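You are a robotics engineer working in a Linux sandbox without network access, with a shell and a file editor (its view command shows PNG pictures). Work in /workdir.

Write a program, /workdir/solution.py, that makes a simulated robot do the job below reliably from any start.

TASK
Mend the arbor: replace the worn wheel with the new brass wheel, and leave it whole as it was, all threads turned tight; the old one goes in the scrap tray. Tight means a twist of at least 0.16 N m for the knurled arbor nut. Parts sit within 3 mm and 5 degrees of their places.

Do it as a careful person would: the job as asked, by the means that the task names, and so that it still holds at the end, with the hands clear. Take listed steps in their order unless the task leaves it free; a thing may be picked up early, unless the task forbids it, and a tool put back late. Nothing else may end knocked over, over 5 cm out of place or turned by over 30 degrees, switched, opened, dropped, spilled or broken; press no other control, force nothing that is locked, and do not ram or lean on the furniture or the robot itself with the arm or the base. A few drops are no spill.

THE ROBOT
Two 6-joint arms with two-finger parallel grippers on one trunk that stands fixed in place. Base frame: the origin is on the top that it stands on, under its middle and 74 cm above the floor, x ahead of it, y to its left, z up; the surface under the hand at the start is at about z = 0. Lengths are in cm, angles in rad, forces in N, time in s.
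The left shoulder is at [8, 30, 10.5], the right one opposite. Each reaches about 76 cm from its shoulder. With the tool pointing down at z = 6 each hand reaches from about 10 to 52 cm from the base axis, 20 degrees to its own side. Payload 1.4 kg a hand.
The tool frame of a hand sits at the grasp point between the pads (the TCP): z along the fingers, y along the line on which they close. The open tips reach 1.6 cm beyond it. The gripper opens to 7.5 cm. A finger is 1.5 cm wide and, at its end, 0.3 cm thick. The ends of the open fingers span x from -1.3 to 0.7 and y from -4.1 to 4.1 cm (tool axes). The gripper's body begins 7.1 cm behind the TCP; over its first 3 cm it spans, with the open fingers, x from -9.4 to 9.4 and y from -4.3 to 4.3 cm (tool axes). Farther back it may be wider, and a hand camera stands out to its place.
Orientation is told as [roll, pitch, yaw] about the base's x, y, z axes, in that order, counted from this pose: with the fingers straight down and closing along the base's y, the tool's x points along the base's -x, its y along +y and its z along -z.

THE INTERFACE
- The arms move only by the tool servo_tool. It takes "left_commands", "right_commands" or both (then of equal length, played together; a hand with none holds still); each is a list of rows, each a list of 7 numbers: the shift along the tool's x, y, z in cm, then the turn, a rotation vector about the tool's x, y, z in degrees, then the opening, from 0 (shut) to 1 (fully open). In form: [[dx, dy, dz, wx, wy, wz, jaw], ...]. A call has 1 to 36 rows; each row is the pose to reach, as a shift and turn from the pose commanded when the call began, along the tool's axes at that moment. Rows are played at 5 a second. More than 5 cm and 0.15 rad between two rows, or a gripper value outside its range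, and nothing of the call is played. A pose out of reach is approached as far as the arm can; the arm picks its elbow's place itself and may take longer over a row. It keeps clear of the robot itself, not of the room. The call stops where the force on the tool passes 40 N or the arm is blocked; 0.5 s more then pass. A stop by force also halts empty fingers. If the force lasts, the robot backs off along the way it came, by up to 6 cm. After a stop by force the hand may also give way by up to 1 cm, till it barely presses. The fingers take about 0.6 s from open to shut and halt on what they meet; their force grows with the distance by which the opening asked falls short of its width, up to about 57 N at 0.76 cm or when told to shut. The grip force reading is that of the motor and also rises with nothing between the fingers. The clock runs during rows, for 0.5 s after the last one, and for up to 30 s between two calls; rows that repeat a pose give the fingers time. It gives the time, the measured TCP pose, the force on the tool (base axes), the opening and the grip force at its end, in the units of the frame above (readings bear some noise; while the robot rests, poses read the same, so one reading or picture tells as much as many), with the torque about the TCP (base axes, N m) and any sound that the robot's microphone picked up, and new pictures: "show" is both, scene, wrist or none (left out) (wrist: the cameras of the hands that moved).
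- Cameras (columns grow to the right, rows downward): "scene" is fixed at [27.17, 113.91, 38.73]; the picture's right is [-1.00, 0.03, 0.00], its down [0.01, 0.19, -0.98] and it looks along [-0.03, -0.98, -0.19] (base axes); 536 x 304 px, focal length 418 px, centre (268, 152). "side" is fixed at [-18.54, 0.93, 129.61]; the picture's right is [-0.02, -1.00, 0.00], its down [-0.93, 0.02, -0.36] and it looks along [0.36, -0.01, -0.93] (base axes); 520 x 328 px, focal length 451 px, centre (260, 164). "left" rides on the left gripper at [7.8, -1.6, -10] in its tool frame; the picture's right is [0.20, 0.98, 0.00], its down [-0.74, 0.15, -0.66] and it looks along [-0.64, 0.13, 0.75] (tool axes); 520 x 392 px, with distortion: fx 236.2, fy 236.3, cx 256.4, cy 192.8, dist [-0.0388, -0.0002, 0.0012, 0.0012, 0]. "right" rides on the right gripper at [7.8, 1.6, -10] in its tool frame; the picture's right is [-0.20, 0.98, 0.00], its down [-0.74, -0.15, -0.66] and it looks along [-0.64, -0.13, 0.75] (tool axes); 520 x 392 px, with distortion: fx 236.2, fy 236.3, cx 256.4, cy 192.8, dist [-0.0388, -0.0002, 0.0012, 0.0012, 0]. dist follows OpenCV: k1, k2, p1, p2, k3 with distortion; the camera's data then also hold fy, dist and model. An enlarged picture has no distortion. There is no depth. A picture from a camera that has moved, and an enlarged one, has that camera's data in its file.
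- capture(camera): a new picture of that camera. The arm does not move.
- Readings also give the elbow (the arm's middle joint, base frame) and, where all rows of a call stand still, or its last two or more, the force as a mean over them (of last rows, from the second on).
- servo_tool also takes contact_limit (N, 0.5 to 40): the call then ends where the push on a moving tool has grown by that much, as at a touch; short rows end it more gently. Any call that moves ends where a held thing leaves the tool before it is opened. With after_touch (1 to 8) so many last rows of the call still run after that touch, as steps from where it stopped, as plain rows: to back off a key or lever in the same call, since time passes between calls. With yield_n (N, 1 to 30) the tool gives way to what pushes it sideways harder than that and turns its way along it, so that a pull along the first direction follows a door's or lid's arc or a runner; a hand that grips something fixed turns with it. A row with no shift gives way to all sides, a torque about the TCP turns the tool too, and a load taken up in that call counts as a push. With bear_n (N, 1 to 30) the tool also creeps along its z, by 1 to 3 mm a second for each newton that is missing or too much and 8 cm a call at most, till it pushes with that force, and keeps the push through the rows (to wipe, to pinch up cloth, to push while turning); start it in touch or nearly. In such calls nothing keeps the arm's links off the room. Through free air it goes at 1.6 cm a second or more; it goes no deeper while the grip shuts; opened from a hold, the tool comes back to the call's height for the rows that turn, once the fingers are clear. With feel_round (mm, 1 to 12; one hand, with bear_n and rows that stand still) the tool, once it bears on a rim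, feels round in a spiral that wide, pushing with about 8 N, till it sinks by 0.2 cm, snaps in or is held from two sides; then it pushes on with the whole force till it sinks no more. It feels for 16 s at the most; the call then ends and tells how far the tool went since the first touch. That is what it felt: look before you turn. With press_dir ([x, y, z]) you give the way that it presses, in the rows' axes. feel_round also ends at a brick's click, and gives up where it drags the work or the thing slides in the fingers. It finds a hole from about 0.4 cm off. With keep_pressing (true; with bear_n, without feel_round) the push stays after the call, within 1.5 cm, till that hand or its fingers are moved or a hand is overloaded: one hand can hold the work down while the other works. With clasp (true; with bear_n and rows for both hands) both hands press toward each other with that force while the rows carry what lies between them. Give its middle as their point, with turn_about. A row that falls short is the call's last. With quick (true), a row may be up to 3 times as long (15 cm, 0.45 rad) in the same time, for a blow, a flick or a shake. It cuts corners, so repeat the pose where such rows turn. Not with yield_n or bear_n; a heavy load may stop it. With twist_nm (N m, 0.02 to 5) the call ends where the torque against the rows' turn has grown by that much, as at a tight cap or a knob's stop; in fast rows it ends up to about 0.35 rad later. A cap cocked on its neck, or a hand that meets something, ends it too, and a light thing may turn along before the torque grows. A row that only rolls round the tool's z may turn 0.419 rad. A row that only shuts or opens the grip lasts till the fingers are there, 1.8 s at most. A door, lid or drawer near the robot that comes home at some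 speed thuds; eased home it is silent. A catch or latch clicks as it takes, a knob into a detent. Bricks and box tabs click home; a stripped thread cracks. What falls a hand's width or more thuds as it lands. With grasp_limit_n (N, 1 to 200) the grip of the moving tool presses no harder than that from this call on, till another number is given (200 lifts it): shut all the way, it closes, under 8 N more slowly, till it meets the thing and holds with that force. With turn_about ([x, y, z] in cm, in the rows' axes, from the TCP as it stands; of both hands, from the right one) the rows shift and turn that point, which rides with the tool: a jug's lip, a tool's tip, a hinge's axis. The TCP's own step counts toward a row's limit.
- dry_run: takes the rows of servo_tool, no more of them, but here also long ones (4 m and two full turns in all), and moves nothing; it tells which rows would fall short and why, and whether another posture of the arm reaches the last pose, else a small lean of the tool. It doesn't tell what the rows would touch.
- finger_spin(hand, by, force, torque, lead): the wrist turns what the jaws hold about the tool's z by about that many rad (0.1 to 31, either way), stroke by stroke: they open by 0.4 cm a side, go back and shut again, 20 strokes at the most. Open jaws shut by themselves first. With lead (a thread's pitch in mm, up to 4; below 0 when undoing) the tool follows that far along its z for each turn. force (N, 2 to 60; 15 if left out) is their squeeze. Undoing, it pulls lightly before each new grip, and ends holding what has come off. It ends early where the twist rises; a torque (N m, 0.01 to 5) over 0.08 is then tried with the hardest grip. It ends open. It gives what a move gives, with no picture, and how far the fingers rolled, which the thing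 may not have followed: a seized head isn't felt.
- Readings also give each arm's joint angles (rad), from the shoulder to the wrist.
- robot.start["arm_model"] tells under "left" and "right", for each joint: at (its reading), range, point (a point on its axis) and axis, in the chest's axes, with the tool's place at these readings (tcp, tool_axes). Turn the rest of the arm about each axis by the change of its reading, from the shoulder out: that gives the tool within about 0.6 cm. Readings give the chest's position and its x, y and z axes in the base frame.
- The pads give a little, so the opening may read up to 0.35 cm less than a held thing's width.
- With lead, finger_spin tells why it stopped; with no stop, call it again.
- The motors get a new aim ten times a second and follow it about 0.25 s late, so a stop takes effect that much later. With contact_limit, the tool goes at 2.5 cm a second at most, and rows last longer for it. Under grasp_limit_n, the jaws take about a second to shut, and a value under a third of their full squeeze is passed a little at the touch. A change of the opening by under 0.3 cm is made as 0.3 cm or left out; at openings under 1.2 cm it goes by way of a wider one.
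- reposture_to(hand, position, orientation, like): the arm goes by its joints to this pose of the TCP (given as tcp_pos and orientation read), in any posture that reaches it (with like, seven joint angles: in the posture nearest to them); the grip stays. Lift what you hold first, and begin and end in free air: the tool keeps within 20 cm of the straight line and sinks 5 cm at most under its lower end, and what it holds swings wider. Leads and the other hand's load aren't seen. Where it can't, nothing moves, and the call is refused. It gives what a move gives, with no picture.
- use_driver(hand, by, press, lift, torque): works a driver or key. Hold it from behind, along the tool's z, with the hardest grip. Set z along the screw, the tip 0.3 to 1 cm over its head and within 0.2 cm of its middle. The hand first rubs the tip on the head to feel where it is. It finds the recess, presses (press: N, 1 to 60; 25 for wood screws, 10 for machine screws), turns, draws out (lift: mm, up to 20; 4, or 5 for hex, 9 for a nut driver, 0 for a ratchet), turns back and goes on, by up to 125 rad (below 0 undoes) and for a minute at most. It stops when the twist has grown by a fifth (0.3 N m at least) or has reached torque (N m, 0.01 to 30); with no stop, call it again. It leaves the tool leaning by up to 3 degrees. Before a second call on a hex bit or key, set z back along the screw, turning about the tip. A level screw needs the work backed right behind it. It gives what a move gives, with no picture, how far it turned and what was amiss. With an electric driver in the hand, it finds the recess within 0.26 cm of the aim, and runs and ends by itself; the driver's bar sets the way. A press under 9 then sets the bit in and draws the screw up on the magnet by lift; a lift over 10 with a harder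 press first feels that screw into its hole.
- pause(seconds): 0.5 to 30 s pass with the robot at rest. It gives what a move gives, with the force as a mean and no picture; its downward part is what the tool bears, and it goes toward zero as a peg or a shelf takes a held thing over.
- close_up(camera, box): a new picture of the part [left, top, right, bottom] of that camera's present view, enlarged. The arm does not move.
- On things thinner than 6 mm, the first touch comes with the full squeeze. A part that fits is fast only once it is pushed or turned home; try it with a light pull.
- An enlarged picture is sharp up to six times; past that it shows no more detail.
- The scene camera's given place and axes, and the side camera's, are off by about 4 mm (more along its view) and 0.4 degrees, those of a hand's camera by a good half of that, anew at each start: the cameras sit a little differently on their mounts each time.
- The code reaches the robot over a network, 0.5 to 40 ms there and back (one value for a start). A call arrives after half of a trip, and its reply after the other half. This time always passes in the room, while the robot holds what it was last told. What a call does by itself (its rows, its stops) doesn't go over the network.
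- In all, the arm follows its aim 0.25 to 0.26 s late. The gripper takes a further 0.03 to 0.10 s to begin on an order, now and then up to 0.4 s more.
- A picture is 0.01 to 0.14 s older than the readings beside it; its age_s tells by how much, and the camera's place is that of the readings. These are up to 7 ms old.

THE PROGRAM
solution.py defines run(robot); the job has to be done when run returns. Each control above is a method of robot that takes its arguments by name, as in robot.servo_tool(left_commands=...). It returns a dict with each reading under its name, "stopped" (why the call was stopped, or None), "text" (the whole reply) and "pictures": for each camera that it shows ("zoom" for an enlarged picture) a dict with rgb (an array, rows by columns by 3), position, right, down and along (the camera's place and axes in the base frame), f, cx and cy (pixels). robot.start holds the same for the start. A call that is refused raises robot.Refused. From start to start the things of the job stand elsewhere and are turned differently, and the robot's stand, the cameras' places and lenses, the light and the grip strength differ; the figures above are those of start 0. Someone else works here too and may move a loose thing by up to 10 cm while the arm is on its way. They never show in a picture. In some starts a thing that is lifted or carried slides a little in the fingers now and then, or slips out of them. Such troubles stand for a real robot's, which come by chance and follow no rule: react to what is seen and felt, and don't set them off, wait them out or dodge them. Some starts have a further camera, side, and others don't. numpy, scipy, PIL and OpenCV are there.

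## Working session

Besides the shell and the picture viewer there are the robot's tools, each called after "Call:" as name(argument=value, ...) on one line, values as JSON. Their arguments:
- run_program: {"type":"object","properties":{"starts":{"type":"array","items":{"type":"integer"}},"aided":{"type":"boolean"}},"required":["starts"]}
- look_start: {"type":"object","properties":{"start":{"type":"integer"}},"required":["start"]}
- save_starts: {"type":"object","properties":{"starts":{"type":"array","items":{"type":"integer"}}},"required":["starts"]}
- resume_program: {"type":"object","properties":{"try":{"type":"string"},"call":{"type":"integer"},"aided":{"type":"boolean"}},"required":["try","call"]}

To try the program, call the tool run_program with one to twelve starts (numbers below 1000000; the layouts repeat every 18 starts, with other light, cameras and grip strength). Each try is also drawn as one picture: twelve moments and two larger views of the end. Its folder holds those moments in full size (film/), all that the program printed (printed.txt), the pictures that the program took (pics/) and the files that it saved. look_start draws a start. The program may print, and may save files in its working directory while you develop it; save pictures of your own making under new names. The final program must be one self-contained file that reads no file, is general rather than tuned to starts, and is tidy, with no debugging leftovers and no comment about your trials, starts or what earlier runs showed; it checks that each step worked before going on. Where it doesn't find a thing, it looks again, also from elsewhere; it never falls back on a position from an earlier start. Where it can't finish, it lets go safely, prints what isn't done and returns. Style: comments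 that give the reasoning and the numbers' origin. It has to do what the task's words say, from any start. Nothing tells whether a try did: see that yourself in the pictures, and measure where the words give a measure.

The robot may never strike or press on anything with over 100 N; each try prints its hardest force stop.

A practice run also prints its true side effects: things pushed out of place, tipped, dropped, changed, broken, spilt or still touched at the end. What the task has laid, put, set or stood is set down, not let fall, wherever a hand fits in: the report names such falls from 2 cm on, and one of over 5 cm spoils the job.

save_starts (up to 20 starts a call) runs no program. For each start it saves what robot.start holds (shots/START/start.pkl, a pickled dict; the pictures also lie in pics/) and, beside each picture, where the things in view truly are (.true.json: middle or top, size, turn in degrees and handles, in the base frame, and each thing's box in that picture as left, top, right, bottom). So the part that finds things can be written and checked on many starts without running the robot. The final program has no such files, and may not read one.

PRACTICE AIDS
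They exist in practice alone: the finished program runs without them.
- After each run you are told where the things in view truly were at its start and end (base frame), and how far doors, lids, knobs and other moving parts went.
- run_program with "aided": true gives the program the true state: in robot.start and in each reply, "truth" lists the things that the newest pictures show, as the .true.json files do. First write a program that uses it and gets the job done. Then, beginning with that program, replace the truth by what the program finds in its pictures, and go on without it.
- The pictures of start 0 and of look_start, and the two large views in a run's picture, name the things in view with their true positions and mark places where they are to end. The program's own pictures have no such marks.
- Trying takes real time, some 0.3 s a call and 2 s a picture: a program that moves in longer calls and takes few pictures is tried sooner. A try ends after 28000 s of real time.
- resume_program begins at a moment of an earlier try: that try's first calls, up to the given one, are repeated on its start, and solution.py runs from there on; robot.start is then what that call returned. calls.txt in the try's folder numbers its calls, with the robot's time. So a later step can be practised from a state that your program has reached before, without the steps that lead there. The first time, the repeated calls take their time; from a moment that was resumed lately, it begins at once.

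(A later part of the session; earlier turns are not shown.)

```bash
cd /workdir && cat src/d_scene.py
```

```text
# ---------------------------------------------------------------- knowing the bench

PITCH = 10  # upright fingers could not lift a part clear of the shaft: the wrist's range ends there
TRAVEL = 17.5  # height of the grip between places; what it holds clears the nut by 1.5 cm
AHEAD = (260, 130), 1.5  # middle and zoom of the view that holds the fingertips and what is under them
SLACK = 0.003  # backlash in each joint, which the motors' readings miss


class Bench:
    """What the hand camera has found out, and the ways of the hand between the things."""

    def __init__(self, arm):
        self.arm, start = arm, arm.robot.start
        shot = start["pictures"]["left"]
        tool = Rotation.from_euler("xyz", start["left_orientation"]).as_matrix() @ DOWN
        self.mount = (tool.T @ np.subtract(shot["position"], start["left_tcp_pos"]),
                      tool.T @ np.array([shot["right"], shot["down"], shot["along"]]).T)
        self.foot = arm.chain.points[0] * [1, 1, 0]
        self.wood = self.arbor = self.arbor_axes = None
        self.views = []  # pictures that tell where the table is bare
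        self.places = {}  # where each loose part was last seen or laid, by name
        self.decoys = {}  # other things that look like a part, by its name

    def camera(self, q, chain=None, mount=None):
        tcp, tool = (chain or self.arm.chain).pose(q)
        place, axes = mount or self.mount
        return tcp + tool @ place, tool @ axes

    def prepare(self, picture):
        picture.eye, picture.axes = self.camera(picture.q)
        if self.wood is not None:
            picture.sort_colours(self.wood)
        return picture

    def look(self, middle=(260, 196), zoom=1):
        size = np.array(self.arm.robot.start["pictures"]["left"]["rgb"].shape[1::-1])
        half = size / zoom / 2
        middle = np.clip(middle, half, size - half)
        reply = self.arm.robot.close_up(camera="left", box=[int(v) for v in (*(middle - half), *(middle + half))])
        return self.prepare(Picture(reply["pictures"]["zoom"], self.arm.q))

    def fly(self, place, spin=0, pitch=PITCH, height=TRAVEL):
        """Rise to the travel height, then swing over a place."""
        arm = self.arm
        here = arm.grip_point()
        if here[2] < TRAVEL - 1:
            arm.line(arm.chain.reach_leaning(np.r_[here[:2], TRAVEL], *arm.attitude()), step=1.5)
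        goal = arm.chain.reach_leaning(np.r_[place[:2], height], spin, pitch)
        if goal is None:
            raise Mishap("a place is out of the arm's reach")
        arm.play([goal + DRAG * np.clip((goal - arm.q) / 0.01, -1, 1)] * 2)

    def survey(self, wide=False):
        """Look over the table in front of the robot, or over all of it, from well above the arbor."""
        rounds = [(22, (0, -25, -50, -75)), (35, (-80, -60, -40, -20))]
        if wide:
            rounds = [(18, range(30, -80, -20)), (28, range(-80, 40, 20)), (40, range(10, -90, -20))]
        self.views = []
        for radius, bearings in rounds:
            for bearing in np.radians(bearings):
                self.fly(self.foot + radius * turn(bearing * UP)[:, 0], pitch=0, height=21)
                self.views.append(self.look())
        if self.wood is None:  # the top of each picture looks straight down, mostly on bare table
            self.wood = [np.median([p.red[:60] for p in self.views]), np.median([p.blue[:60] for p in self.views])]
            self.views = [self.prepare(picture) for picture in self.views]

    def find_arbor(self):
        """Find the purple disc that stands over a green foot; the leaflet's pictures don't fit that."""
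        for wide in (False, True):
            self.survey(wide)
            score = sum(ring_shares(p, "purple", 2.0, 11.5) * ring_shares(p, "green", 3.5, 0.6)
                        * (1 - ring_shares(p, "purple", 4.5, 11.5)) for p in self.views)
            for place in peaks(score, 0.3)[:2]:
                if self.calibrate(place):
                    self.decoys = {part.name: sightings(self.views, part) for part in (NUT, FLANGE, SPACER)}
                    return
        raise GiveUp("the arbor was not found")

    def calibrate(self, place):
        """Fit the errors of joints, stand and camera mount to views of the arbor from all round.

        From then on, positions count from the true table top and the arbor stands upright.
        """
        arm, views, outward = self.arm, [], (place - self.foot) / length(place - self.foot)
        for back, spin, pitch in [(7, 0, 12), (1, 45, 10), (1, 90, 10), (1, 0, 22),
                                  (1, -45, 10), (1, -90, 10), (3, 0, 6), (0, 0, 12)]:
            self.fly(place - back * outward, spin, pitch, height=18)
            views.append(self.look(*AHEAD))
        middles = []
        for picture in views:
            blobs, count = ndimage.label(picture.masks["purple"])
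            if not count:
                return False
            blob = np.argwhere(blobs == 1 + np.argmax(np.bincount(blobs.ravel())[1:]))
            middles.append(cv2.minEnclosingCircle(blob[:, ::-1].astype(np.float32))[0])

        # Unknowns: five joint zeros, the stand's tilt and height, the camera's shift and turn, the
        # arbor's x, y and turn, and last each view's backlash. The first joint's zero only turns
        # the whole picture of the world, so it need not be known.
        def model(x):
            return (arm.nominal.corrected(np.r_[0, x[:5]], x[5:7], x[7]),
                    (self.mount[0] + x[8:11], turn(x[11:14]) @ self.mount[1]), np.r_[x[14:16], 0], turn(x[16] * UP))

        def from_arbor(x):
            chain, mount, arbor, axes = model(x)
            slacks = x[17:].reshape(-1, 6) if len(x) > 17 else np.zeros(len(views))
            cameras = [self.camera(picture.q + slack, chain, mount) for picture, slack in zip(views, slacks)]
            return [(axes.T @ (eye - arbor), axes.T @ turned) for eye, turned in cameras], mount

        def cameras(x):
            each, mount = from_arbor(x)
            return [camera for one in each for camera in (one, one, one, mount, mount)]

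        def rough_misfit(x):
            seen = [p.pixels((DISC.seat + DISC.height / 2) * UP, camera) for p, camera in zip(views, from_arbor(x)[0])]
            return np.r_[np.subtract(seen, middles).ravel() / 2, (x - guess) / doubt]

        guess = np.r_[np.zeros(14), place[:2], 0]
        doubt = np.r_[0.02, 0.02, 0.04, 0.04, 0.06, 0.015, 0.015, 0.7, [0.3] * 3, [0.004] * 3, 5, 5, 3]
        x = least_squares(rough_misfit, guess, x_scale=doubt).x
        corners = np.vstack([PLATE * [share, share, 1] for share in (0.7, 0.8, 0.9)])
        each = from_arbor(x)[0]
        x[16] = max(np.radians(range(-90, 90, 3)), key=lambda angle: sum(
            sample(p.masks["green"], p.pixels(corners @ turn(angle * UP).T, camera), 0).sum()
            for p, camera in zip(views, each)))
        outlines = [Outline(p, body, p.masks[colour]) for p in views for body, colour in (
            (DISC.bodies[0] + DISC.seat * UP, "purple"), (PLATE, "green"), (NUT.bodies[0] + NUT.seat * UP, "yellow"),
            (fingertip(arm.width, 1), "finger"), (fingertip(arm.width, -1), "finger"))]
        x = fit_outlines(outlines, cameras, guess, doubt, (16, 8), x)[0]
        zeros = np.zeros(6 * len(views))
        x, shares = fit_outlines(outlines, cameras, np.r_[guess, zeros], np.r_[doubt, zeros + SLACK], (8, 4, 2),
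                                 np.r_[x, zeros])
        LOG('cal', np.degrees(x[:7]), x[7:11], x[14:17], shares.reshape(-1, 5).mean(0))
        if shares.reshape(-1, 5)[:, :3].mean(0).min() < 0.3:  # about 0.6 of each is in plain view
            return False
        arm.chain, self.mount, self.arbor, self.arbor_axes = model(x)
        self.views = [self.prepare(picture) for picture in self.views + views]
        return True

    def look_at_arbor(self):
        """A picture placed by the arbor's foot, and how far the grip is from where it is read."""
        picture = self.look(*AHEAD)

        def cameras(slack):
            eye, axes = self.camera(picture.q + slack)
            return [(self.arbor_axes.T @ (eye - self.arbor), self.arbor_axes.T @ axes)]

        slack, share = fit_outlines([Outline(picture, PLATE, picture.masks["green"])], cameras,
                             np.zeros(6), np.full(6, SLACK), (5, 2))
        picture.eye, picture.axes = self.camera(picture.q + slack)
        off = self.arm.chain.pose(picture.q + slack)[0] - self.arm.chain.pose(picture.q)[0]
        LOG('   plate', (slack * 1e3).round(), share, off)
        return picture, off

    def seen_clear(self, points):
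        """For each point, whether some picture saw bare table through it."""
        return np.max([picture.shows("wood", points) for picture in self.views], 0) > 0.5

    def crowding(self, q, opening):
        """A cost for the hand at these angles being near the arbor or in space not seen to be clear."""
        tcp, tool = self.arm.chain.pose(q)
        points = tcp + hand_points(opening) @ tool.T
        # The wheels stand out 2.8 cm and the foot's block 3.6; 2 cm more of room costs nothing.
        gaps = length(points[:, :2] - self.arbor[:2]) - np.where(points[:, 2] < 5, 3.6, 2.8)
        gaps = np.maximum(gaps, points[:, 2] - SHAFT_TOP)
        return 4 * max(0, 2 - gaps.min()) ** 2 + 3 * np.mean(~self.seen_clear(points))

    def approaches(self, point, opening, pitch, spins=range(-105, 106, 15)):
        """The ways down to a grip at this point, as (cost, spin, joint angles on the way)."""
        chain, ways = self.arm.chain, []
        for spin in spins:
            low, near = chain.reach(point, spin, pitch), chain.reach(point + 4 * UP, spin, pitch)
            if low is None or near is None:
                continue
            high = chain.reach_leaning(np.r_[point[:2], TRAVEL], spin, pitch)
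            if high is not None:
                path = [high, (high + near) / 2, near, low]
                ways.append((sum(self.crowding(q, opening) for q in path[1:]) + abs(spin) / 90, spin, path))
        return sorted(ways, key=lambda way: way[0])

    def choose_attitude(self, point, opening, pitches):
        """The least of these pitches, and the best spin, at which the hand gets to a point."""
        for pitch in pitches:
            for cost, spin, path in self.approaches(point, opening, pitch):
                if cost < 30 and self.arm.allows(path):  # at 30 the hand would graze the arbor
                    LOG('  attitude', point, spin, pitch, round(cost, 1))
                    return spin, pitch
        raise Mishap("the hand finds no way to %s" % np.round(point, 1))

    def bare_spot(self, part, pitch):
        """A spot near the arbor with room for a part and the fingers, and the spin to get there."""
        spots = TABLE[::6, ::6].reshape(-1, 3)
        from_foot, from_arbor = length(spots - self.foot), length(spots - self.arbor)
        spots = spots[(from_foot > 21) & (from_foot < 43) & (from_arbor > 12) & (from_arbor < 35)]
        room = lathe(*[(radius, 0) for radius in np.linspace(0.5, part.radius + 2.5, 5)])[::3]
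        spots = spots[self.seen_clear(spots[:, None] + room).all(1)]
        for name, place in self.places.items():
            if name != part.name:
                spots = spots[length(spots - place) > part.radius + 5.5]
        options = []
        for spot in sorted(spots, key=lambda spot: length(spot - self.arbor))[:40]:
            for cost, spin, path in self.approaches(spot + part.hold * UP, 2 * part.radius + 2, pitch, (-40, 0, 40))[:1]:
                options.append((cost + length(spot - self.arbor) / 4, spot, spin, path))
        for cost, spot, spin, path in sorted(options, key=lambda option: option[0]):
            if self.arm.allows(path):
                LOG('  spot', spot, spin, round(cost, 1), len(spots))
                return spot, spin
        raise Mishap("no bare spot for the " + part.name)

    def tray_in(self, pictures):
        """The tray's middle and axes from the picture that shows most of it, or None."""
        patches = []
        for picture in pictures:
            blobs, count = ndimage.label(picture.shows("red", TABLE + 1.5 * UP) > 0.5)
            patches += [(TABLE[blobs == 1 + np.argmax(np.bincount(blobs.ravel())[1:])], picture)] if count else []
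        patch, picture = max(patches, key=lambda each: len(each[0]), default=([], None))
        if len(patch) * CELL ** 2 < 50:  # of its 120 square cm
            return None

        def cameras(x):
            return [(turn(-x[2] * UP) @ (picture.eye - np.r_[x[:2], 0]), turn(-x[2] * UP) @ picture.axes)]

        middle, _, angle = cv2.minAreaRect(patch[:, :2].astype(np.float32))
        fits = [fit_outlines([Outline(picture, TRAY, picture.masks["red"])], cameras,
                             np.r_[middle, np.radians(angle + quarter)], np.array([3, 3, 0.5]), (20, 8, 3))
                for quarter in (0, 90)]
        x, share = max(fits, key=lambda fit: fit[1][0])
        LOG('  tray', x, [f[1] for f in fits], len(patch) * CELL ** 2)
        return (np.r_[x[:2], 0], turn(x[2] * UP)) if share[0] > 0.25 else None

    def find_tray(self):
        for wide in (None, False, True):
            if wide is not None:
                self.survey(wide)
            tray = self.tray_in(self.views)
            if tray is not None:
                return tray
        raise GiveUp("the scrap tray was not found")

    def candidates(self, part):
        """Places where a loose part may lie: the last known one, then those that new looks show."""
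        last = self.places.get(part.name)
        if last is not None:
            yield last
        for wide in ([None] if last is None else []) + [False, True]:
            if wide is not None:
                self.survey(wide)
            found = [place for place in sightings(self.views, part)
                     if all(length(place - decoy) > 2 for decoy in self.decoys.get(part.name, []))]
            LOG('  sightings', part.name, found)
            yield from [place for place in found if 15 < length(place - self.foot) < 58][:3]
```

```bash
cd /workdir && cat src/e_job.py src/z_dev.py
```

```text
# ---------------------------------------------------------------- the job

FIRM = 45  # grip with which a part does not swivel when it meets the shaft


class Mender:
    """The steps of the job. Each may be begun again after a mishap, since it first looks what is done."""

    def __init__(self, robot):
        self.arm = Arm(robot)
        self.bench = Bench(self.arm)
        self.pitch = PITCH  # the pitch at which what is in the hand lies level
        self.tight_height = None  # of the nut as it was found

    def holds(self, part):
        """The pads give, so the opening reads up to 0.35 cm under the part's width."""
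        return self.arm.opening == 0 and -0.5 < self.arm.width - 2 * part.radius < 0.25

    def grip(self, part, force=FIRM):
        self.arm.close(force)
        if not self.holds(part):
            raise Mishap("the fingers closed to %.1f cm, not on the %s" % (self.arm.width, part.name))

    def over_shaft(self, z, spin=0):
        return self.arm.chain.reach(self.bench.arbor + z * UP, spin, self.pitch)

    def height_on_shaft(self, part):
        """Look from above: the height of the part's underside, or None if it is not on the shaft."""
        bench = self.bench
        bench.fly(bench.arbor)
        self.arm.open(FULL_OPENING)
        picture = bench.look_at_arbor()[0]
        heights = np.arange(part.seat, SHAFT_TOP, 0.3)
        likenesses = [likeness(picture, part, bench.arbor + z * UP) for z in heights]
        fits = [fit_part(picture, part, bench.arbor + z * UP, np.eye(3), [0.03, 0.03, 0.5, 0.003, 0.003], 0.2)
                for z, like in zip(heights, likenesses) if like > max(0.5, max(likenesses) - 0.15)]
        LOG('  shaft', part.name, np.array(likenesses)[:6], [(round(f[0][2], 2), round(f[2], 2)) for f in fits], TRUTH(part))
        SAVE('shaft', picture, part, bench)
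        return max(fits, key=lambda fit: fit[2])[0][2] if fits else None

    # ------------------------------------------------------------ the nut

    def stroke_limit(self):
        """How far the hand can swing each way round the nut, in degrees."""
        top = NUT.seat + THREAD_LENGTH + NUT.hold + 0.45
        for limit in range(85, 20, -5):
            ends = [self.over_shaft(top, spin) for spin in (-limit, 0, limit)]
            if all(q is not None for q in ends) and self.arm.allows(ends):
                return limit
        raise GiveUp("the hand cannot turn at the nut")

    def swing(self, z, first, last, **options):
        """Turn the hand about the shaft. The fingers are off the wrist's axis, so the whole arm moves."""
        spins = np.linspace(first, last, int(abs(last - first) / 7.5) + 2)[1:]
        self.arm.glide([self.over_shaft(z, spin) for spin in spins], **options)

    def straddle_nut(self, z, spin):
        self.pitch = PITCH
        self.arm.open(2 * NUT.radius + 1.6)
        self.arm.line(self.over_shaft(z))
        self.swing(z, 0, spin)

    def undo_nut(self, height):
        """Unscrew stroke by stroke, till the nut follows a light pull. It ends in the fingers."""
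        arm, limit = self.arm, self.stroke_limit()
        lead = THREAD_PITCH * 2 * limit / 360
        self.straddle_nut(height + NUT.hold, -limit)
        for stroke in range(int(THREAD_LENGTH / lead) + 6):
            arm.settle(self.over_shaft(height + NUT.hold, -limit), within=0.15, nudges=2)
            self.grip(NUT, FIRM if stroke < 2 else 25)  # only breaking it loose takes a firm grip
            height = min(height + lead, NUT.seat + THREAD_LENGTH)
            self.swing(height + NUT.hold, -limit, limit)
            LOG('  undo', stroke, arm.twist, arm.force, arm.width, TRUTH(NUT, self))
            if height > NUT.seat + THREAD_LENGTH - 2 * lead:
                before = arm.grip_point()[2]
                arm.shift(0.4 * UP)  # some 4 N on a nut that is still on the thread
                LOG('  pull', round(arm.grip_point()[2] - before, 2), arm.force)
                if arm.grip_point()[2] - before > 0.22:
                    return self.grip(NUT)
            arm.open(2 * NUT.radius + 1.6)
            self.swing(height + NUT.hold, limit, -limit)
        raise Mishap("the nut did not come off")

    def run_nut_down(self, height):
        """Screw the nut on, from in the fingers or from above, till it takes the tightening twist."""
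        arm, limit = self.arm, self.stroke_limit()
        lead = THREAD_PITCH * 2 * limit / 360
        if self.holds(NUT):
            self.swing(arm.grip_point()[2] - 0.2, 0, limit)  # backwards first, to find the thread's start
        else:
            self.straddle_nut(height + NUT.hold, limit)
        for stroke in range(int(THREAD_LENGTH / lead) + 6):
            if not self.holds(NUT):
                arm.settle(self.over_shaft(height + NUT.hold, limit), within=0.15, nudges=2)
            self.grip(NUT, 35)  # the pads slip at about 0.5 N m, which spares the thread
            height = max(height - lead, NUT.seat)
            press = 0.25 if stroke < 3 else 0  # some 3 N help the thread to catch
            try:
                self.swing(arm.grip_point()[2] - lead - press, limit, -limit, twist_nm=0.2)
                stiff = False
            except Mishap as e:
                LOG('  ', e)
                stiff = True
            LOG('  down', stroke, arm.twist, arm.force, arm.width, TRUTH(NUT, self))
            arm.open(2 * NUT.radius + 1.6)
            if stiff:
                arm.forget_aim()
                if self.tighten(height + NUT.hold):
                    return
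            self.swing(height + NUT.hold, arm.attitude()[0], limit)
        raise Mishap("the nut did not come tight")

    def tighten(self, z):
        """Turn on in small steps till the twist reads 0.42 N m; whether it got there.

        Up to 0.15 N m of that reading is the wrist's friction, which leaves well over the 0.16 asked.
        """
        arm, spin = self.arm, 45
        self.swing(z, arm.attitude()[0], spin)
        arm.settle(self.over_shaft(z, spin))
        self.grip(NUT, 38)
        tight = False
        while spin > -45 and not tight:
            self.swing(z, spin, spin - 2.5)
            spin, tight = spin - 2.5, arm.twist >= 0.42
            LOG('   tighten', spin, arm.twist, arm.force, ((arm.aim - arm.q) * 1e3).round())
        arm.open(2 * NUT.radius + 1.6)
        return tight

    # ------------------------------------------------------------ taking and laying

    def lift_off(self, part, height, pitch):
        """Take the top part off the shaft."""
        arm = self.arm
        if part is NUT:
            self.undo_nut(height)
        else:
            self.pitch = pitch
            self.bench.fly(self.bench.arbor, 0, pitch)
            arm.open(2 * part.radius + 1.9)
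            arm.line(self.over_shaft(height + part.hold))
            arm.settle(self.over_shaft(height + part.hold))
            self.grip(part)
        self.slide_to(SHAFT_TOP + 0.7 + part.hold)
        LOG('  lifted', part.name, arm.width, TRUTH(part, self))
        if not self.holds(part):
            raise Mishap("the %s slipped" % part.name)

    def slide_to(self, z):
        """Move the grip along the shaft to this height, in stages, so that a jam builds little force."""
        arm = self.arm
        start, (tcp, tool) = arm.grip_point()[2], arm.chain.pose(arm.q)
        for rise in np.linspace(0, z - start, int(abs(z - start) / 1.6) + 2)[1:]:
            arm.line(arm.chain.solve(tcp + rise * UP, tool, arm.q), step=0.3)
            LOG('    slide', arm.chain.pose(arm.q)[0] - tcp - rise * UP, arm.force)
            if abs(arm.grip_point()[2] - start - rise) > 1.0:
                raise Mishap("a part jammed on the shaft")

    def lay_down(self, part):
        """Lay the held part on a bare spot, after a last look that it still is bare."""
        arm, bench = self.arm, self.bench
        spot, spin = bench.bare_spot(part, self.pitch)
        bench.fly(spot, spin, self.pitch)
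        arm.line(arm.chain.reach_leaning(spot + 11 * UP, spin, self.pitch), step=1.5)
        room = spot + lathe(*[(radius, 0) for radius in np.linspace(0.5, part.radius + 1, 4)])
        bare = bench.look().shows("wood", room).mean()
        LOG('  bare', bare)
        if bare < 0.85:
            bench.survey()
            raise Mishap("the spot for the %s is no longer bare" % part.name)
        self.set_down(part, spot, spin, 1.6)
        bench.places[part.name] = spot

    def set_down(self, part, place, spin, release):
        """Lower the held part till it bears with a few newtons, open by `release` cm and rise."""
        arm = self.arm
        for above, step in ((4, 1.5), (1, 1), (-0.4, 0.25)):
            arm.line(arm.chain.reach_leaning(place + (part.hold + above) * UP, spin, self.pitch), step)
        LOG('  set', part.name, arm.grip_point() - place - part.hold * UP, arm.force, TRUTH(part, self))
        if not self.holds(part):
            raise Mishap("the %s slipped" % part.name)
        arm.open(arm.width + release)
        arm.line(arm.chain.reach_leaning(arm.grip_point() + 4 * UP, spin, self.pitch))

    def look_close(self, part, place):
        """Hover over a place, follow the part if it has moved, and measure it: place and spin, or None."""
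        arm, bench = self.arm, self.bench
        for _ in range(3):
            spin, self.pitch = bench.choose_attitude(place + part.hold * UP, 2 * part.radius + 1.9, (PITCH, 18, 26))
            bench.fly(place, spin, self.pitch)
            arm.open(2 * part.radius + 1.9)
            arm.line(arm.chain.reach(place + (part.hold + 4) * UP, spin, self.pitch), step=1.5)
            picture = bench.look((260, 110), 2)
            found = sightings([picture], part) or sightings([bench.look()], part)
            found = [at for at in found if all(length(at - decoy) > 2 for decoy in bench.decoys.get(part.name, []))]
            SAVE('table', picture, part, bench)
            if not found:
                return None
            seen = min(found, key=lambda at: length(at - place))
            if length((seen - place)[:2]) < 1.5:
                exact, axis, share = fit_part(picture, part, seen, np.eye(3), [1, 1, 0.15, 0.005, 0.005], 0.7)
                LOG('  close', part.name, place, seen, exact, axis, round(share, 2), TRUTH(part))
                return (exact, spin) if share > 0.3 else None
            place = seen
        return None

    def pick_up(self, part):
        """Find a loose part and take it."""
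        arm = self.arm
        for candidate in self.bench.candidates(part):
            found = self.look_close(part, candidate)
            if found is not None:
                break
        else:
            raise GiveUp("the %s was not found" % part.name)
        place, spin = found
        self.bench.places[part.name] = place * [1, 1, 0]
        goals = [arm.chain.reach(place + (part.hold + above) * UP, spin, self.pitch) for above in (2, 0)]
        arm.line(goals[0])
        arm.line(goals[1], step=0.35)
        arm.settle(goals[1], within=0.1)
        self.grip(part)
        LOG('  gripped', arm.grip_point() - place - part.hold * UP, arm.force, arm.width)
        arm.line(goals[0])
        if not self.holds(part):
            raise Mishap("the %s slipped" % part.name)
        del self.bench.places[part.name]

    # ------------------------------------------------------------ onto the shaft

    def see_held(self, part):
        """Where the held part's underside is from the shaft's tip, and the part's tilt in degrees."""
        arm = self.arm
        picture, off = self.bench.look_at_arbor()
        axes = turn(arm.chain.bearing(self.bench.arbor) * UP)
        guess = arm.grip_point() + off - part.hold * UP
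        place, axis, share = fit_part(picture, part, guess, axes, [0.25, 0.25, 0.15, 0.02, 0.05], 0.9)
        LOG('   held', part.name, 'in hand', axes.T @ (place - guess), 'at', place - self.bench.arbor, np.degrees(axes.T @ axis)[:2], round(share, 2), TRUTH(part, rel=True))
        SAVE('held', picture, part, self.bench, guess, axes)
        if share < 0.25:
            raise Mishap("the %s lies askew in the fingers" % part.name)
        return place - self.bench.arbor - SHAFT_TOP * UP, np.degrees(np.arccos(axis[2]))

    def thread_on(self, part):
        """Bring the held part's bore over the shaft's tip and push it on by a few millimetres.

        The tip's chamfer catches the bore from 2 mm off. Should the part land on the tip all the
        same, the places 2 mm round the aim are tried.
        """
        arm = self.arm
        self.bench.fly(self.bench.arbor, 0, self.pitch)
        arm.line(self.over_shaft(SHAFT_TOP + part.hold + 0.9), step=0.4)
        for aside in [np.zeros(3)] * 2 + list(ring(0.2, 0, 6)):
            for nudge in range(5):
                place, tilt = self.see_held(part)
                miss = (aside - place) * [1, 1, 0]
                if length(miss) < 0.06 + 0.015 * nudge or nudge == 4:
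                    break
                arm.shift(miss + (0.45 - place[2]) * UP, settle=True)
            before = arm.grip_point()[2]
            arm.shift(miss - (place[2] + 0.9) * UP)  # at most some 9 N on the tip
            depth = before - arm.grip_point()[2] - place[2]
            LOG('  push', aside, round(depth, 2), arm.force, TRUTH(part, self, rel=True))
            if depth > (0.25 if part is NUT else 0.4):  # the nut stops on its thread, 0.4 cm down
                return depth
            arm.shift((depth + 0.6) * UP)
        raise Mishap("the %s would not go onto the shaft" % part.name)

    # ------------------------------------------------------------ the steps

    def get(self, part, pitch=PITCH):
        """Have in the fingers a part that is to leave the arbor, wherever it is by now."""
        if not self.holds(part):
            height = self.height_on_shaft(part)
            if part is NUT and self.tight_height is None:
                self.tight_height = height
            if height is None:
                self.pick_up(part)
            else:
                self.lift_off(part, height, pitch)

    def park(self, part):
        self.get(part)
        self.lay_down(part)

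    def scrap(self, part):
        """Lay a part in the tray. A far tray takes more pitch, so it is gripped at that pitch."""
        arm, bench = self.arm, self.bench
        down = (TRAY_FLOOR + part.hold) * UP
        middle, axes = bench.find_tray()
        pitch = next((p for p in range(PITCH, 30, 3) if arm.chain.reach(middle + down + 4 * UP, 20, p) is not None), 30)
        self.get(part, pitch)
        for _ in range(4):
            ways = bench.approaches(middle + down, 2 * part.radius + 1, self.pitch, range(-45, 46, 15))
            spin = next((spin for _, spin, path in ways if arm.allows(path)), 0)
            bench.fly(middle, spin, self.pitch)
            arm.line(arm.chain.reach_leaning(middle + 11 * UP, spin, self.pitch), step=1.5)
            tray = bench.tray_in([bench.look()])
            if tray is None:
                bench.survey()
                tray = bench.find_tray()
            elif length(tray[0] - middle) < 2:
                break
            middle = tray[0]
        else:
            raise Mishap("the tray is not where it was seen")
        self.set_down(part, tray[0] + TRAY_FLOOR * UP, spin, 1.0)
        picture = bench.look(*AHEAD)
        SAVE('tray', picture, part, bench)
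        found = sightings([picture], part)
        LOG('  in tray', found, tray[0])
        if not any(length(place - tray[0]) < 3.5 for place in found):
            raise Mishap("the %s is not seen in the tray" % part.name)

    def mount(self, part):
        """Slide a part down the shaft to its seat, and see that it sits there."""
        arm = self.arm
        if not self.holds(part):
            lying = part.name in self.bench.places
            height = None if lying else self.height_on_shaft(part)
            if height is None:
                self.pick_up(part)
            elif height < part.seat + 0.3:
                return
            else:
                self.lift_off(part, height, PITCH)
        depth = self.thread_on(part)
        self.slide_to(arm.grip_point()[2] + depth - SHAFT_TOP + part.seat - 0.3)
        arm.open(2 * part.radius + 1.9)
        height = self.height_on_shaft(part)
        if height is None or height > part.seat + 0.3:
            raise Mishap("the %s is not on its seat" % part.name)

    def fasten(self, part):
        """Screw the nut on, and see that it is tight as far down as it was before."""
        height = None if self.holds(part) or part.name in self.bench.places else self.height_on_shaft(part)
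        if height is None:
            if not self.holds(part):
                self.pick_up(part)
            self.thread_on(part)
            height = part.seat + THREAD_LENGTH
        self.run_nut_down(height)
        height = self.height_on_shaft(part)
        if height is None:
            raise Mishap("the nut is not on the shaft")
        if height > self.tight_height + 0.2:
            self.park(part)
            raise Mishap("the nut came tight too high up")

    def recover(self, part):
        """Get back to a known state: a part that is still well held stays in the fingers."""
        arm = self.arm
        if not self.holds(part):
            arm.open(max(arm.width, 2 * part.radius) + 1)
        arm.forget_aim()

    def attempt(self, step, part):
        for _ in range(6):
            try:
                return step(part)
            except (Mishap, self.arm.robot.Refused) as mishap:
                print("Trying again with the %s: %s" % (part.name, mishap))
                MISHAP()
                self.recover(part)
        raise GiveUp("too many mishaps with the " + part.name)


def run(robot):
    mender = Mender(robot)
    bench = mender.bench
    steps = [(mender.park, part) for part in (NUT, FLANGE, DISC, SPACER)] + [(mender.scrap, WORN)]
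    steps += [(mender.mount, part) for part in (BRASS, SPACER, DISC, FLANGE)] + [(mender.fasten, NUT)]
    bench.find_arbor()
    bench.places[BRASS.name] = next(bench.candidates(BRASS))
    for step, part in steps:
        LOG('==', step.__name__, part.name)
        mender.attempt(step, part)
    bench.fly(bench.foot + [25, 0, 0], height=20)


# ---- dev only
import pickle, traceback
np.set_printoptions(precision=2, suppress=True, linewidth=250, legacy='1.25')
_S = dict(n=0, t=0, truth=None, saves=[], mish=0, arbor=None)
_NAMES = {'nut': 'knurled arbor nut', 'flange': 'arbor flange', 'spacer': 'arbor spacer'}
class _Rec:
    def __init__(s, rb): s.rb = rb; s.start = rb.start; s.Refused = rb.Refused
    def __getattr__(s, k):
        def f(**kw):
            _S['n'] += 1
            r = getattr(s.rb, k)(**kw); _S['t'] = r.get('time_s', _S['t'])
            if r.get('truth'):
                _S['truth'] = r['truth']
                for t in r['truth']:
                    if t['name'] in ('steel wire wheel', 'stripping disc') and _S['arbor'] is None: _S['arbor'] = np.array(t['centre']) * [1, 1, 0]
            for l in r['text'].split('\n'):
                if 'sound' in l or 'heard' in l or 'microphone' in l: LOG('SOUND', l)
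            return r
        return f
def LOG(*a): print('%d/%ds' % (_S['n'], _S['t']), *a)
def TRUTH(part, m=None, rel=False):
    if not _S['truth']: return ''
    T = [t for t in _S['truth'] if t['name'] == _NAMES.get(part.name, part.name)]
    T = [t for t in T if not (length((t['centre'] - _S['arbor'])[:2]) < .5 and t['centre'][2] < 8)]
    return ' '.join('T%s y%d t%d' % (np.array(t['centre']) - (_S['arbor'] if rel else 0) - part.height / 2 * UP, t['yaw'], t['tilt']) for t in T)
_init = Picture.__init__
def _init2(s, shot, q): _init(s, shot, q); s.shot = shot
Picture.__init__ = _init2
def SAVE(tag, p, part, bench, *more):
    _S['saves'].append(dict(tag=tag, n=_S['n'], shot=p.shot, q=p.q, eye=p.eye, axes=p.axes, part=part.name, wood=bench.wood, arbor=bench.arbor, more=more, truth=TRUTH(part, rel=True)))
def MISHAP():
    _S['mish'] += 1; LOG(traceback.format_exc(limit=-3).count('x') and [f.name for f in traceback.extract_tb(__import__('sys').exc_info()[2])])
    if _S['mish'] > MAXMISHAP: raise SystemError('dev stop')
_play = Arm.play
_TR = []
def _play2(s, path, **kw):
    try: _play(s, path, **kw)
    finally: _TR.append('%d %.1f %s g%s cmd-g%s lag%s F%s T%.2f w%.2f %s' % (_S['n'], _S['t'], '<'.join(f.name for f in traceback.extract_stack()[-2:-5:-1]), s.grip_point(), s.chain.pose(s.aim)[0] - s.chain.pose(s.q)[0], ((s.aim - s.q) * 1e3).round().astype(int), s.force, s.twist, s.width, s.attitude().round()))
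Arm.play = _play2
_run = run
def run(robot):
    try: _run(_Rec(robot))
    finally:
        open('trace.txt', 'w').write('\n'.join(_TR))
        pickle.dump(_S['saves'], open('saves.pkl', 'wb'))
```

```bash
cd /workdir && ls runs | tail -5 && cut -c1-220 runs/014_start0/printed.txt | head -170
```

```text
012_start3
013_start0
014_start0
015_start0
015_start6
33/32s cal [-0.45  0.03  1.79 -0.85 -1.06 -0.39  0.03] [ 0.05 -0.01 -0.21 -0.04] [25.93  5.21  0.  ] [0.77 0.66 0.86 0.61 0.62]
33/32s   sightings brass wheel [array([26., 20.,  0.])]
33/32s == park nut
37/41s    plate [-1.  2.  1. -2.  0.  0.] [0.6] [ 0.06 -0.01 -0.08]
37/41s   shaft nut [1.   1.   0.78 0.47 0.35] [(12.9, 0.91), (12.91, 0.91)] T[26.5   5.   12.95] y-90 t0
44/55s   undo 0 -0.1 [-2.6  3.1 -0.1] 3.04 T[26.5   5.   13.05] y78 t0
50/70s   undo 1 -0.08 [-2.8  2.5 -1.2] 3.08 T[26.5   5.   13.15] y-112 t0
55/85s   undo 2 -0.06 [-1.9  3.  -0.1] 3.12 T[26.5   5.   13.15] y56 t0
60/99s   undo 3 -0.12 [-1.8  2.1 -0.2] 3.08 T[26.5   5.   13.25] y-134 t0
65/114s   undo 4 -0.03 [-1.1  2.   0.2] 3.12 T[26.5   5.   13.35] y35 t0
70/128s   undo 5 -0.12 [-2.4  1.3 -0.1] 3.12 T[26.5   5.   13.45] y-157 t0
76/144s   undo 6 -0.09 [-2.8  2.9 -3. ] 3.08 T[26.5   5.   13.45] y13 t0
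81/159s   undo 7 -0.06 [-2.7  3.1 -0.4] 3.12 T[26.5   5.   13.55] y-177 t0
86/173s   undo 8 -0.06 [-2.4  1.1 -0.6] 3.08 T[26.5   5.   13.65] y-11 t0
91/188s   undo 9 -0.12 [-2.2  1.7  0.9] 3.12 T[26.5   5.   13.65] y159 t0
96/203s   undo 10 -0.12 [-2.2  3.   0.4] 3.12 T[26.5   5.   13.75] y-32 t0
103/220s   undo 11 -0.07 [-2.5  3.1 -0.9] 3.08 T[26.5   5.   13.85] y137 t0
104/222s   pull -0.05 [-3.2  4.1  0. ]
110/237s   undo 12 -0.07 [-2.7  2.5  0. ] 3.12 T[26.5   5.   13.95] y-53 t0
111/239s   pull 0.2 [-3.2  4.7 -4. ]
116/253s   undo 13 -0.05 [-1.9  2.8 -0.1] 3.12 T[26.5   5.   13.85] y116 t1
117/254s   pull 0.2 [-3.4  4.5  0.7]
124/271s   undo 14 -0.03 [-2.9  4.1 -0.4] 3.08 T[26.5   5.   13.95] y-76 t1
125/273s   pull 0.14 [-2.9  4.5 -0.7]
130/287s   undo 15 -0.03 [-3.9  3.6  0.5] 3.12 T[26.5   5.   13.85] y94 t1
131/289s   pull 0.19 [-3.3  3.6  0.3]
138/306s   undo 16 -0.03 [-2.3  3.3 -0.2] 3.12 T[26.5   5.   13.95] y-97 t1
139/307s   pull 0.03 [-2.   4.2  0.3]
146/324s   undo 17 -0.02 [-2.   1.9 -1.1] 3.08 T[26.5   5.   13.95] y75 t1
147/326s   pull 0.11 [-4.   3.3  0.2]
Trying again with the nut: the nut did not come off
150/333s 0
158/341s    plate [ 0.  2.  1. -2. -1.  0.] [0.62] [ 0.01 -0.05 -0.09]
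158/341s   shaft nut [1.   0.97 1.   1.   1.  ] [(12.51, 0.53), (13.79, 0.95), (13.8, 0.95), (13.8, 0.95), (13.8, 0.95)] T[26.5   5.   13.85] y77 t0
165/356s   undo 0 -0.02 [-1.8  2.   0. ] 3.12 T[26.5   5.   13.95] y-114 t1
166/358s   pull 0.16 [-2.2  4.  -4. ]
173/374s   undo 1 -0.04 [-3.1  4.2 -3.3] 3.08 T[26.5   5.   14.15] y56 t1
174/376s   pull 0.04 [-2.9  3.3 -3.4]
179/390s   undo 2 -0.03 [-2.9  2.5  0. ] 3.04 T[26.5   5.   13.85] y-132 t1
180/392s   pull 0.19 [-2.2  4.1 -3.9]
187/409s   undo 3 -0.05 [-3.9  3.2 -0.3] 3.12 T[26.5   5.   13.95] y37 t1
188/410s   pull 0.02 [-2.7  4.1  0.1]
195/427s   undo 4 -0.04 [-3.8  4.7 -0.1] 3.12 T[26.5   5.   13.95] y-153 t0
196/428s   pull 0.12 [-3.6  3.5 -3.1]
201/443s   undo 5 -0.06 [-2.   1.5 -0.1] 3.04 T[26.5   5.   13.85] y19 t0
202/445s   pull 0.07 [-3.6  4.   0.3]
209/461s   undo 6 -0.02 [-4.1  3.1 -1. ] 3.12 T[26.5   5.   13.85] y-171 t0
210/463s   pull 0.18 [-2.4  3.5  0.6]
216/478s   undo 7 -0.07 [-2.7  3.1  0.3] 3.12 T[26.5   5.   13.85] y-1 t0
217/480s   pull 0.19 [-3.3  3.8  0. ]
224/497s   undo 8 -0.03 [-2.7  3.4  0. ] 3.08 T[26.5   5.   14.05] y170 t1
225/498s   pull 0.11 [-2.9  4.5 -3.7]
230/513s   undo 9 -0.05 [-1.9  0.6 -0.9] 3.12 T[26.5   5.   13.85] y-22 t1
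231/514s   pull 0.14 [-3.3  4.2 -4.3]
236/529s   undo 10 -0.02 [-2.5  2.1  0.9] 3.12 T[26.5   5.   13.85] y145 t1
237/530s   pull 0.08 [-3.8  4.   0.5]
244/547s   undo 11 -0.04 [-3.8  3.6 -0.1] 3.08 T[26.5   5.   13.95] y-45 t0
245/549s   pull 0.21 [-3.7  3.9 -3.9]
252/565s   undo 12 -0.02 [-3.8  2.9  0.2] 3.12 T[26.5   5.   13.95] y126 t1
253/567s   pull 0.19 [-3.2  3.7 -4.1]
260/584s   undo 13 -0.02 [-2.3  0.9  0.1] 3.12 T[26.5   5.   13.95] y-66 t1
261/585s   pull 0.04 [-2.3  3.5  0.5]
268/602s   undo 14 -0.07 [-3.6  2.5 -0.6] 3.08 T[26.5   5.   13.85] y104 t0
269/603s   pull 0.33 [-3.5  4.3 -4.5]
271/606s     slide [-0.08  0.05 -0.27] [-2.7  4.8 -3.3]
271/606s   lifted nut 3.04 T[26.5   5.1  14.55] y105 t1
272/606s   spot [14.   2.5  0. ] 0 3.1 202
276/615s   bare 1.0
279/620s   set nut [-0.17  0.6   0.25] [ 0.8 -0.7 11.5] T[14.4   2.9   0.05] y-2 t0
282/625s == park flange
287/631s    plate [ 1.  3.  1. -1. -0. -1.] [0.61] [-0.02 -0.03 -0.11]
287/631s   shaft flange [0.98 0.97 0.75 0.58 0.47 0.41] [(12.05, 0.79), (12.07, 0.8)] T[26.5   5.   12.05] y-90 t0
296/643s     slide [-0.11  0.05 -0.31] [-2.9  3.7 -3.5]
297/645s     slide [ 0.1  -0.11 -0.17] [-3.   4.  -4.1]
297/645s   lifted flange 3.08 T[26.6   4.9  14.55] y-85 t1
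298/645s   spot [18.5 -5.   0. ] 0 3.6 162
302/652s   bare 1.0
305/657s   set flange [-0.21  0.46  0.43] [ 1.  -2.5 12.4] T[18.7  -4.1   0.05] y-105 t0
308/662s == park stripping disc
313/668s    plate [ 0.  3.  1. -2. -0. -0.] [0.66] [ 0.03 -0.05 -0.09]
313/668s   shaft stripping disc [0.85 0.85 0.73 0.59 0.53 0.48] [(10.71, 0.59), (10.71, 0.59), (11.62, 0.49)] T[26.5   5.   10.75] y-86 t0
320/678s     slide [-0.05 -0.03 -0.16] [-3.4  3.3 -2.8]
321/680s     slide [-0.04  0.07 -0.18] [-2.2  2.3 -2.7]
322/682s     slide [-0.01 -0.07 -0.12] [-2.5  4.  -3.2]
322/682s   lifted stripping disc 5.44 T[26.6   4.9  14.95] y-86 t0
323/682s   spot [33.5 16.   0. ] 0 4.9 74
327/689s   bare 0.97940135
330/695s   set stripping disc [-0.38  0.13 -0.02] [ 2.2 -2.   9.6] T[33.7  16.1   0.25] y-62 t1
333/700s == park spacer
338/705s    plate [ 1.  1.  1. -0. -0. -0.] [0.61] [-0.02 -0.02 -0.06]
338/705s   shaft spacer [0.81 0.8  0.78 0.78 0.76 0.62] [(9.51, 0.69), (9.51, 0.69), (9.54, 0.72), (10.59, 0.51), (10.6, 0.54)] T[26.5  5.   9.5] y-86 t0
347/719s     slide [-0.03 -0.06 -0.27] [-2.5  3.3 -2.3]
348/721s     slide [-0.01  0.03 -0.18] [-4.5  4.  -2.8]
349/723s     slide [-0.03 -0.03 -0.15] [-3.   4.1 -3.3]
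350/725s     slide [ 0.03 -0.02 -0.34] [-3.4  3.8 -4.3]
350/725s   lifted spacer 2.24 T[26.5  4.9 14.4] y-92 t1
351/725s   spot [14. 10.  0.] -40 4.2 126
355/733s   bare 1.0
358/738s   set spacer [-0.2   0.59  0.16] [-1.4  2.2 11.3] T[14.4 10.7  0. ] y-150 t2
361/742s == scrap worn wheel
361/742s   tray [ 30.86 -14.5    1.27] [array([0.6]), array([0.4])] 153.5
366/749s    plate [ 1.  2.  1. -1.  0. -1.] [0.6] [ 0.   -0.02 -0.09]
366/749s   shaft worn wheel [0.82 0.75 0.54 0.49 0.33 0.26] [(8.16, 0.68), (8.17, 0.6)] T[26.5  5.   8.3] y-93 t0
375/762s     slide [ 0.01 -0.01 -0.29] [ 0.8  0.4 -3.8]
376/765s     slide [ 0.01  0.05 -0.3 ] [ 0.5  0.2 -4.5]
377/767s     slide [-0.02  0.05 -0.37] [-1.5  3.5 -3.3]
378/769s     slide [ 0.02  0.08 -0.45] [-3.   3.4 -2.8]
379/771s     slide [ 0.01  0.05 -0.29] [-2.3  3.6 -4.2]
379/771s   lifted worn wheel 5.52 T[26.5  5.  14.9] y-93 t1
384/777s   tray [ 31.38 -14.27   1.3 ] [array([0.49]), array([0.31])] 139.0625
387/783s   set worn wheel [-0.49  0.48  0.71] [ 1.8 -3.7  4.3] T[ 31.7 -13.7   0.9] y-117 t1
391/787s   in tray [array([ 31.25, -14.5 ,   0.  ])] [ 31.38 -14.27   0.  ]
391/787s == mount brass wheel
392/787s   attitude [26.   20.    0.85] 60 10 0.8
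398/799s   close brass wheel [26. 20.  0.] [26.   19.75  0.  ] [25.87 19.67  0.16] [0. 0. 1.] 0.76 T[26.8 19.8  0. ] y10 t0
403/806s   gripped [-0.06 -0.02 -0.07] [ 3.4 -0.1  0.2] 5.52
408/815s    plate [-3.  4.  2. -1.  1.  1.] [0.67] [ 0.09  0.06 -0.16]
408/815s    held brass wheel in hand [-0.12 -0.04  0.05] at [-0.07  0.21 14.66] [ 0.32 -0.32] 0.84 T[ 0.2  0.  14.4] y-74 t2
412/819s    plate [-3.  3.  2. -0.  1.  1.] [0.7] [ 0.07  0.07 -0.12]
412/819s    held brass wheel in hand [-0.12 -0.03  0.03] at [-0.14  0.13 14.58] [ 1.03 -0.13] 0.83 T[ 0.1 -0.1 14.3] y-73 t2
416/823s    plate [-2.  3.  2. -1.  2.  1.] [0.67] [ 0.07  0.06 -0.13]
416/823s    held brass wheel in hand [-0.12 -0.03  0.03] at [ 0.03 -0.05 14.75] [ 0.98 -0.19] 0.86 T[ 0.3 -0.3 14.4] y-73 t2
417/826s   push [0. 0. 0.] -0.34 [ 1.7 -2.1  9.3] T[ 0.3 -0.2 14.4] y-73 t0
419/827s    plate [-2.  2.  1. -0.  0.  0.] [0.64] [ 0.04  0.05 -0.09]
419/827s    held brass wheel in hand [-0.1  -0.04  0.04] at [ 0.04 -0.02 14.72] [-0.29 -0.09] 0.86 T[ 0.3 -0.2 14.5] y-73 t1
420/830s   push [0. 0. 0.] -0.33 [ 2.9 -2.6  9.5] T[ 0.2 -0.2 14.4] y-73 t1
422/832s    plate [-1.  2.  1. -1.  1. -0.] [0.63] [ 0.05  0.02 -0.08]
422/832s    held brass wheel in hand [-0.11 -0.05  0.06] at [-0.02  0.03 14.65] [-1.43 -0.04] 0.83 T[ 0.2 -0.2 14.4] y-73 t0
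426/835s    plate [-0.  3.  2. -1. -0.  0.] [0.61] [-0.   -0.01 -0.14]
426/835s    held brass wheel in hand [-0.12 -0.04  0.05] at [ 0.09  0.05 14.65] [-1.01 -0.38] 0.85 T[ 0.3 -0.2 14.4] y-75 t0
429/838s    plate [-1.  3.  2. -1. -1.  1.] [0.61] [ 0.01  0.01 -0.12]
429/838s    held brass wheel in hand [-0.12 -0.04  0.06] at [ 0.22 -0.   14.74] [-0.94 -0.33] 0.83 T[ 0.5 -0.3 14.4] y-76 t1
430/841s   push [0.2 0.  0. ] -0.34 [ 2.2 -2.4  9.8] T[ 0.4 -0.2 14.4] y-76 t2
432/842s    plate [-1.  2.  1. -1. -0.  0.] [0.59] [ 0.02  0.   -0.1 ]
432/842s    held brass wheel in hand [-0.12 -0.04  0.07] at [ 0.18  0.04 14.71] [-2.13 -0.27] 0.84 T[ 0.4 -0.2 14.4] y-76 t1
434/844s    plate [-1.  3.  1. -2. -0.  1.] [0.59] [ 0.04 -0.02 -0.12]
434/844s    held brass wheel in hand [-0.12 -0.04  0.06] at [ 0.11  0.15 14.71] [-1.87 -0.25] 0.83 T[ 0.4 -0.1 14.4] y-76 t1
435/847s   push [0.1  0.17 0.  ] -0.29 [ 1.6 -2.4  9.4] T[ 0.4 -0.1 14.4] y-76 t3
437/848s    plate [-0.  2.  1. -0.  0. -1.] [0.57] [ 0.    0.02 -0.08]
437/848s    held brass wheel in hand [-0.1  -0.04  0.07] at [ 0.14  0.17 14.7 ] [-3.43 -0.23] 0.83 T[ 0.4 -0.1 14.4] y-76 t3
441/852s    plate [-1.  2.  1. -1.  2. -1.] [0.59] [ 0.05  0.03 -0.1 ]
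441/852s    held brass wheel in hand [-0.1  -0.05  0.06] at [-0.05  0.11 14.69] [-3.46  0.07] 0.83 T[ 0.2 -0.1 14.4] y-74 t3
445/856s    plate [ 0.  2.  1. -0.  1. -2.] [0.61] [ 0.01  0.02 -0.11]
445/856s    held brass wheel in hand [-0.11 -0.05  0.06] at [-0.26  0.3  14.67] [-2.86  0.07] 0.85 T[ 0.   0.1 14.4] y-74 t2
449/860s    plate [-0.  2.  2. -0. -0. -0.] [0.63] [-0.01  0.02 -0.12]
449/860s    held brass wheel in hand [-0.11 -0.05  0.06] at [-0.2   0.27 14.43] [-2.34  0.06] 0.85 T[ 0.   0.  14.2] y-74 t1
453/863s    plate [-0.  4.  2. -1.  1. -1.] [0.61] [ 0.03  0.03 -0.18]
453/863s    held brass wheel in hand [-0.12 -0.04  0.07] at [-0.14  0.2  14.61] [-2.03 -0.08] 0.85 T[ 0.1  0.  14.3] y-74 t1
454/866s   push [-0.1   0.17  0.  ] 1.26 [ 1.5 -3.3  0.9] T[ 0.   0.  12.8] y-74 t0
455/868s     slide [-0.05  0.01 -0.22] [ 3.8 -3.   1.5]
456/870s     slide [ 0.01  0.06 -0.43] [ 2.8 -4.   1.1]
457/872s     slide [-0.04 -0.03 -0.37] [ 3.  -4.4  1. ]
458/873s     slide [ 0.02 -0.01  0.53] [ 2.1 -3.4  5.2]
465/879s    plate [-2.  2.  1. -1.  1.  1.] [0.61] [ 0.06  0.03 -0.08]
465/879s   shaft brass wheel [0.83 0.83 0.7  0.53 0.37 0.29] [(8.12, 0.74), (8.13, 0.74), (8.3, 0.53)] T[26.5  5.   8.3] y-74 t0
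465/879s == mount spacer
466/879s   attitude [14.   10.    0.85] -60 10 0.9
471/887s   close spacer [14. 10.  0.] [14. 11.  0.] [13.85 10.84  0.2 ] [0. 0. 1.] 0.68 T[14.4 10.7  0. ] y-150 t0
477/896s   gripped [-0.06 -0.1  -0.03] [-0.6 -2.4  2.8] 2.28
482/905s    plate [-2.  3.  2. -1.  0.  0.] [0.65] [ 0.06  0.03 -0.12]
482/905s    held spacer in hand [ 0.01  0.02 -0.01] at [ 0.05 -0.04 14.6 ] [-0.61  0.18] 0.68 T[ 0.1 -0.1 14.4] y-74 t1
485/908s    plate [-2.  3.  1. -1.  1.  0.] [0.65] [ 0.06  0.02 -0.13]
485/908s    held spacer in hand [ 0.01  0.02 -0.01] at [ 0.02 -0.01 14.79] [-0.49  0.17] 0.68 T[ 0.1  0.  14.6] y-73 t1
486/911s   push [0. 0. 0.] 1.15 [ 3.1 -4.   1.8] T[ 0.  0. 13.] y-73 t1
487/913s     slide [-0.04  0.02 -0.18] [ 2.5 -4.3  1.2]
488/914s     slide [ 0.05  0.01 -0.09] [ 3.3 -3.8  2.7]
489/916s     slide [-0.02 -0.08  0.45] [ 2.2 -1.9  4.3]
496/922s    plate [ 0.  2.  1. -1. -1.  0.] [0.62] [ 0.01 -0.03 -0.09]
496/922s   shaft spacer [0.81 0.79 0.69 0.63 0.5  0.42] [(9.49, 0.84), (9.49, 0.84), (9.49, 0.84)] T[26.5  5.   9.5] y-70 t0
496/922s == mount stripping disc
```

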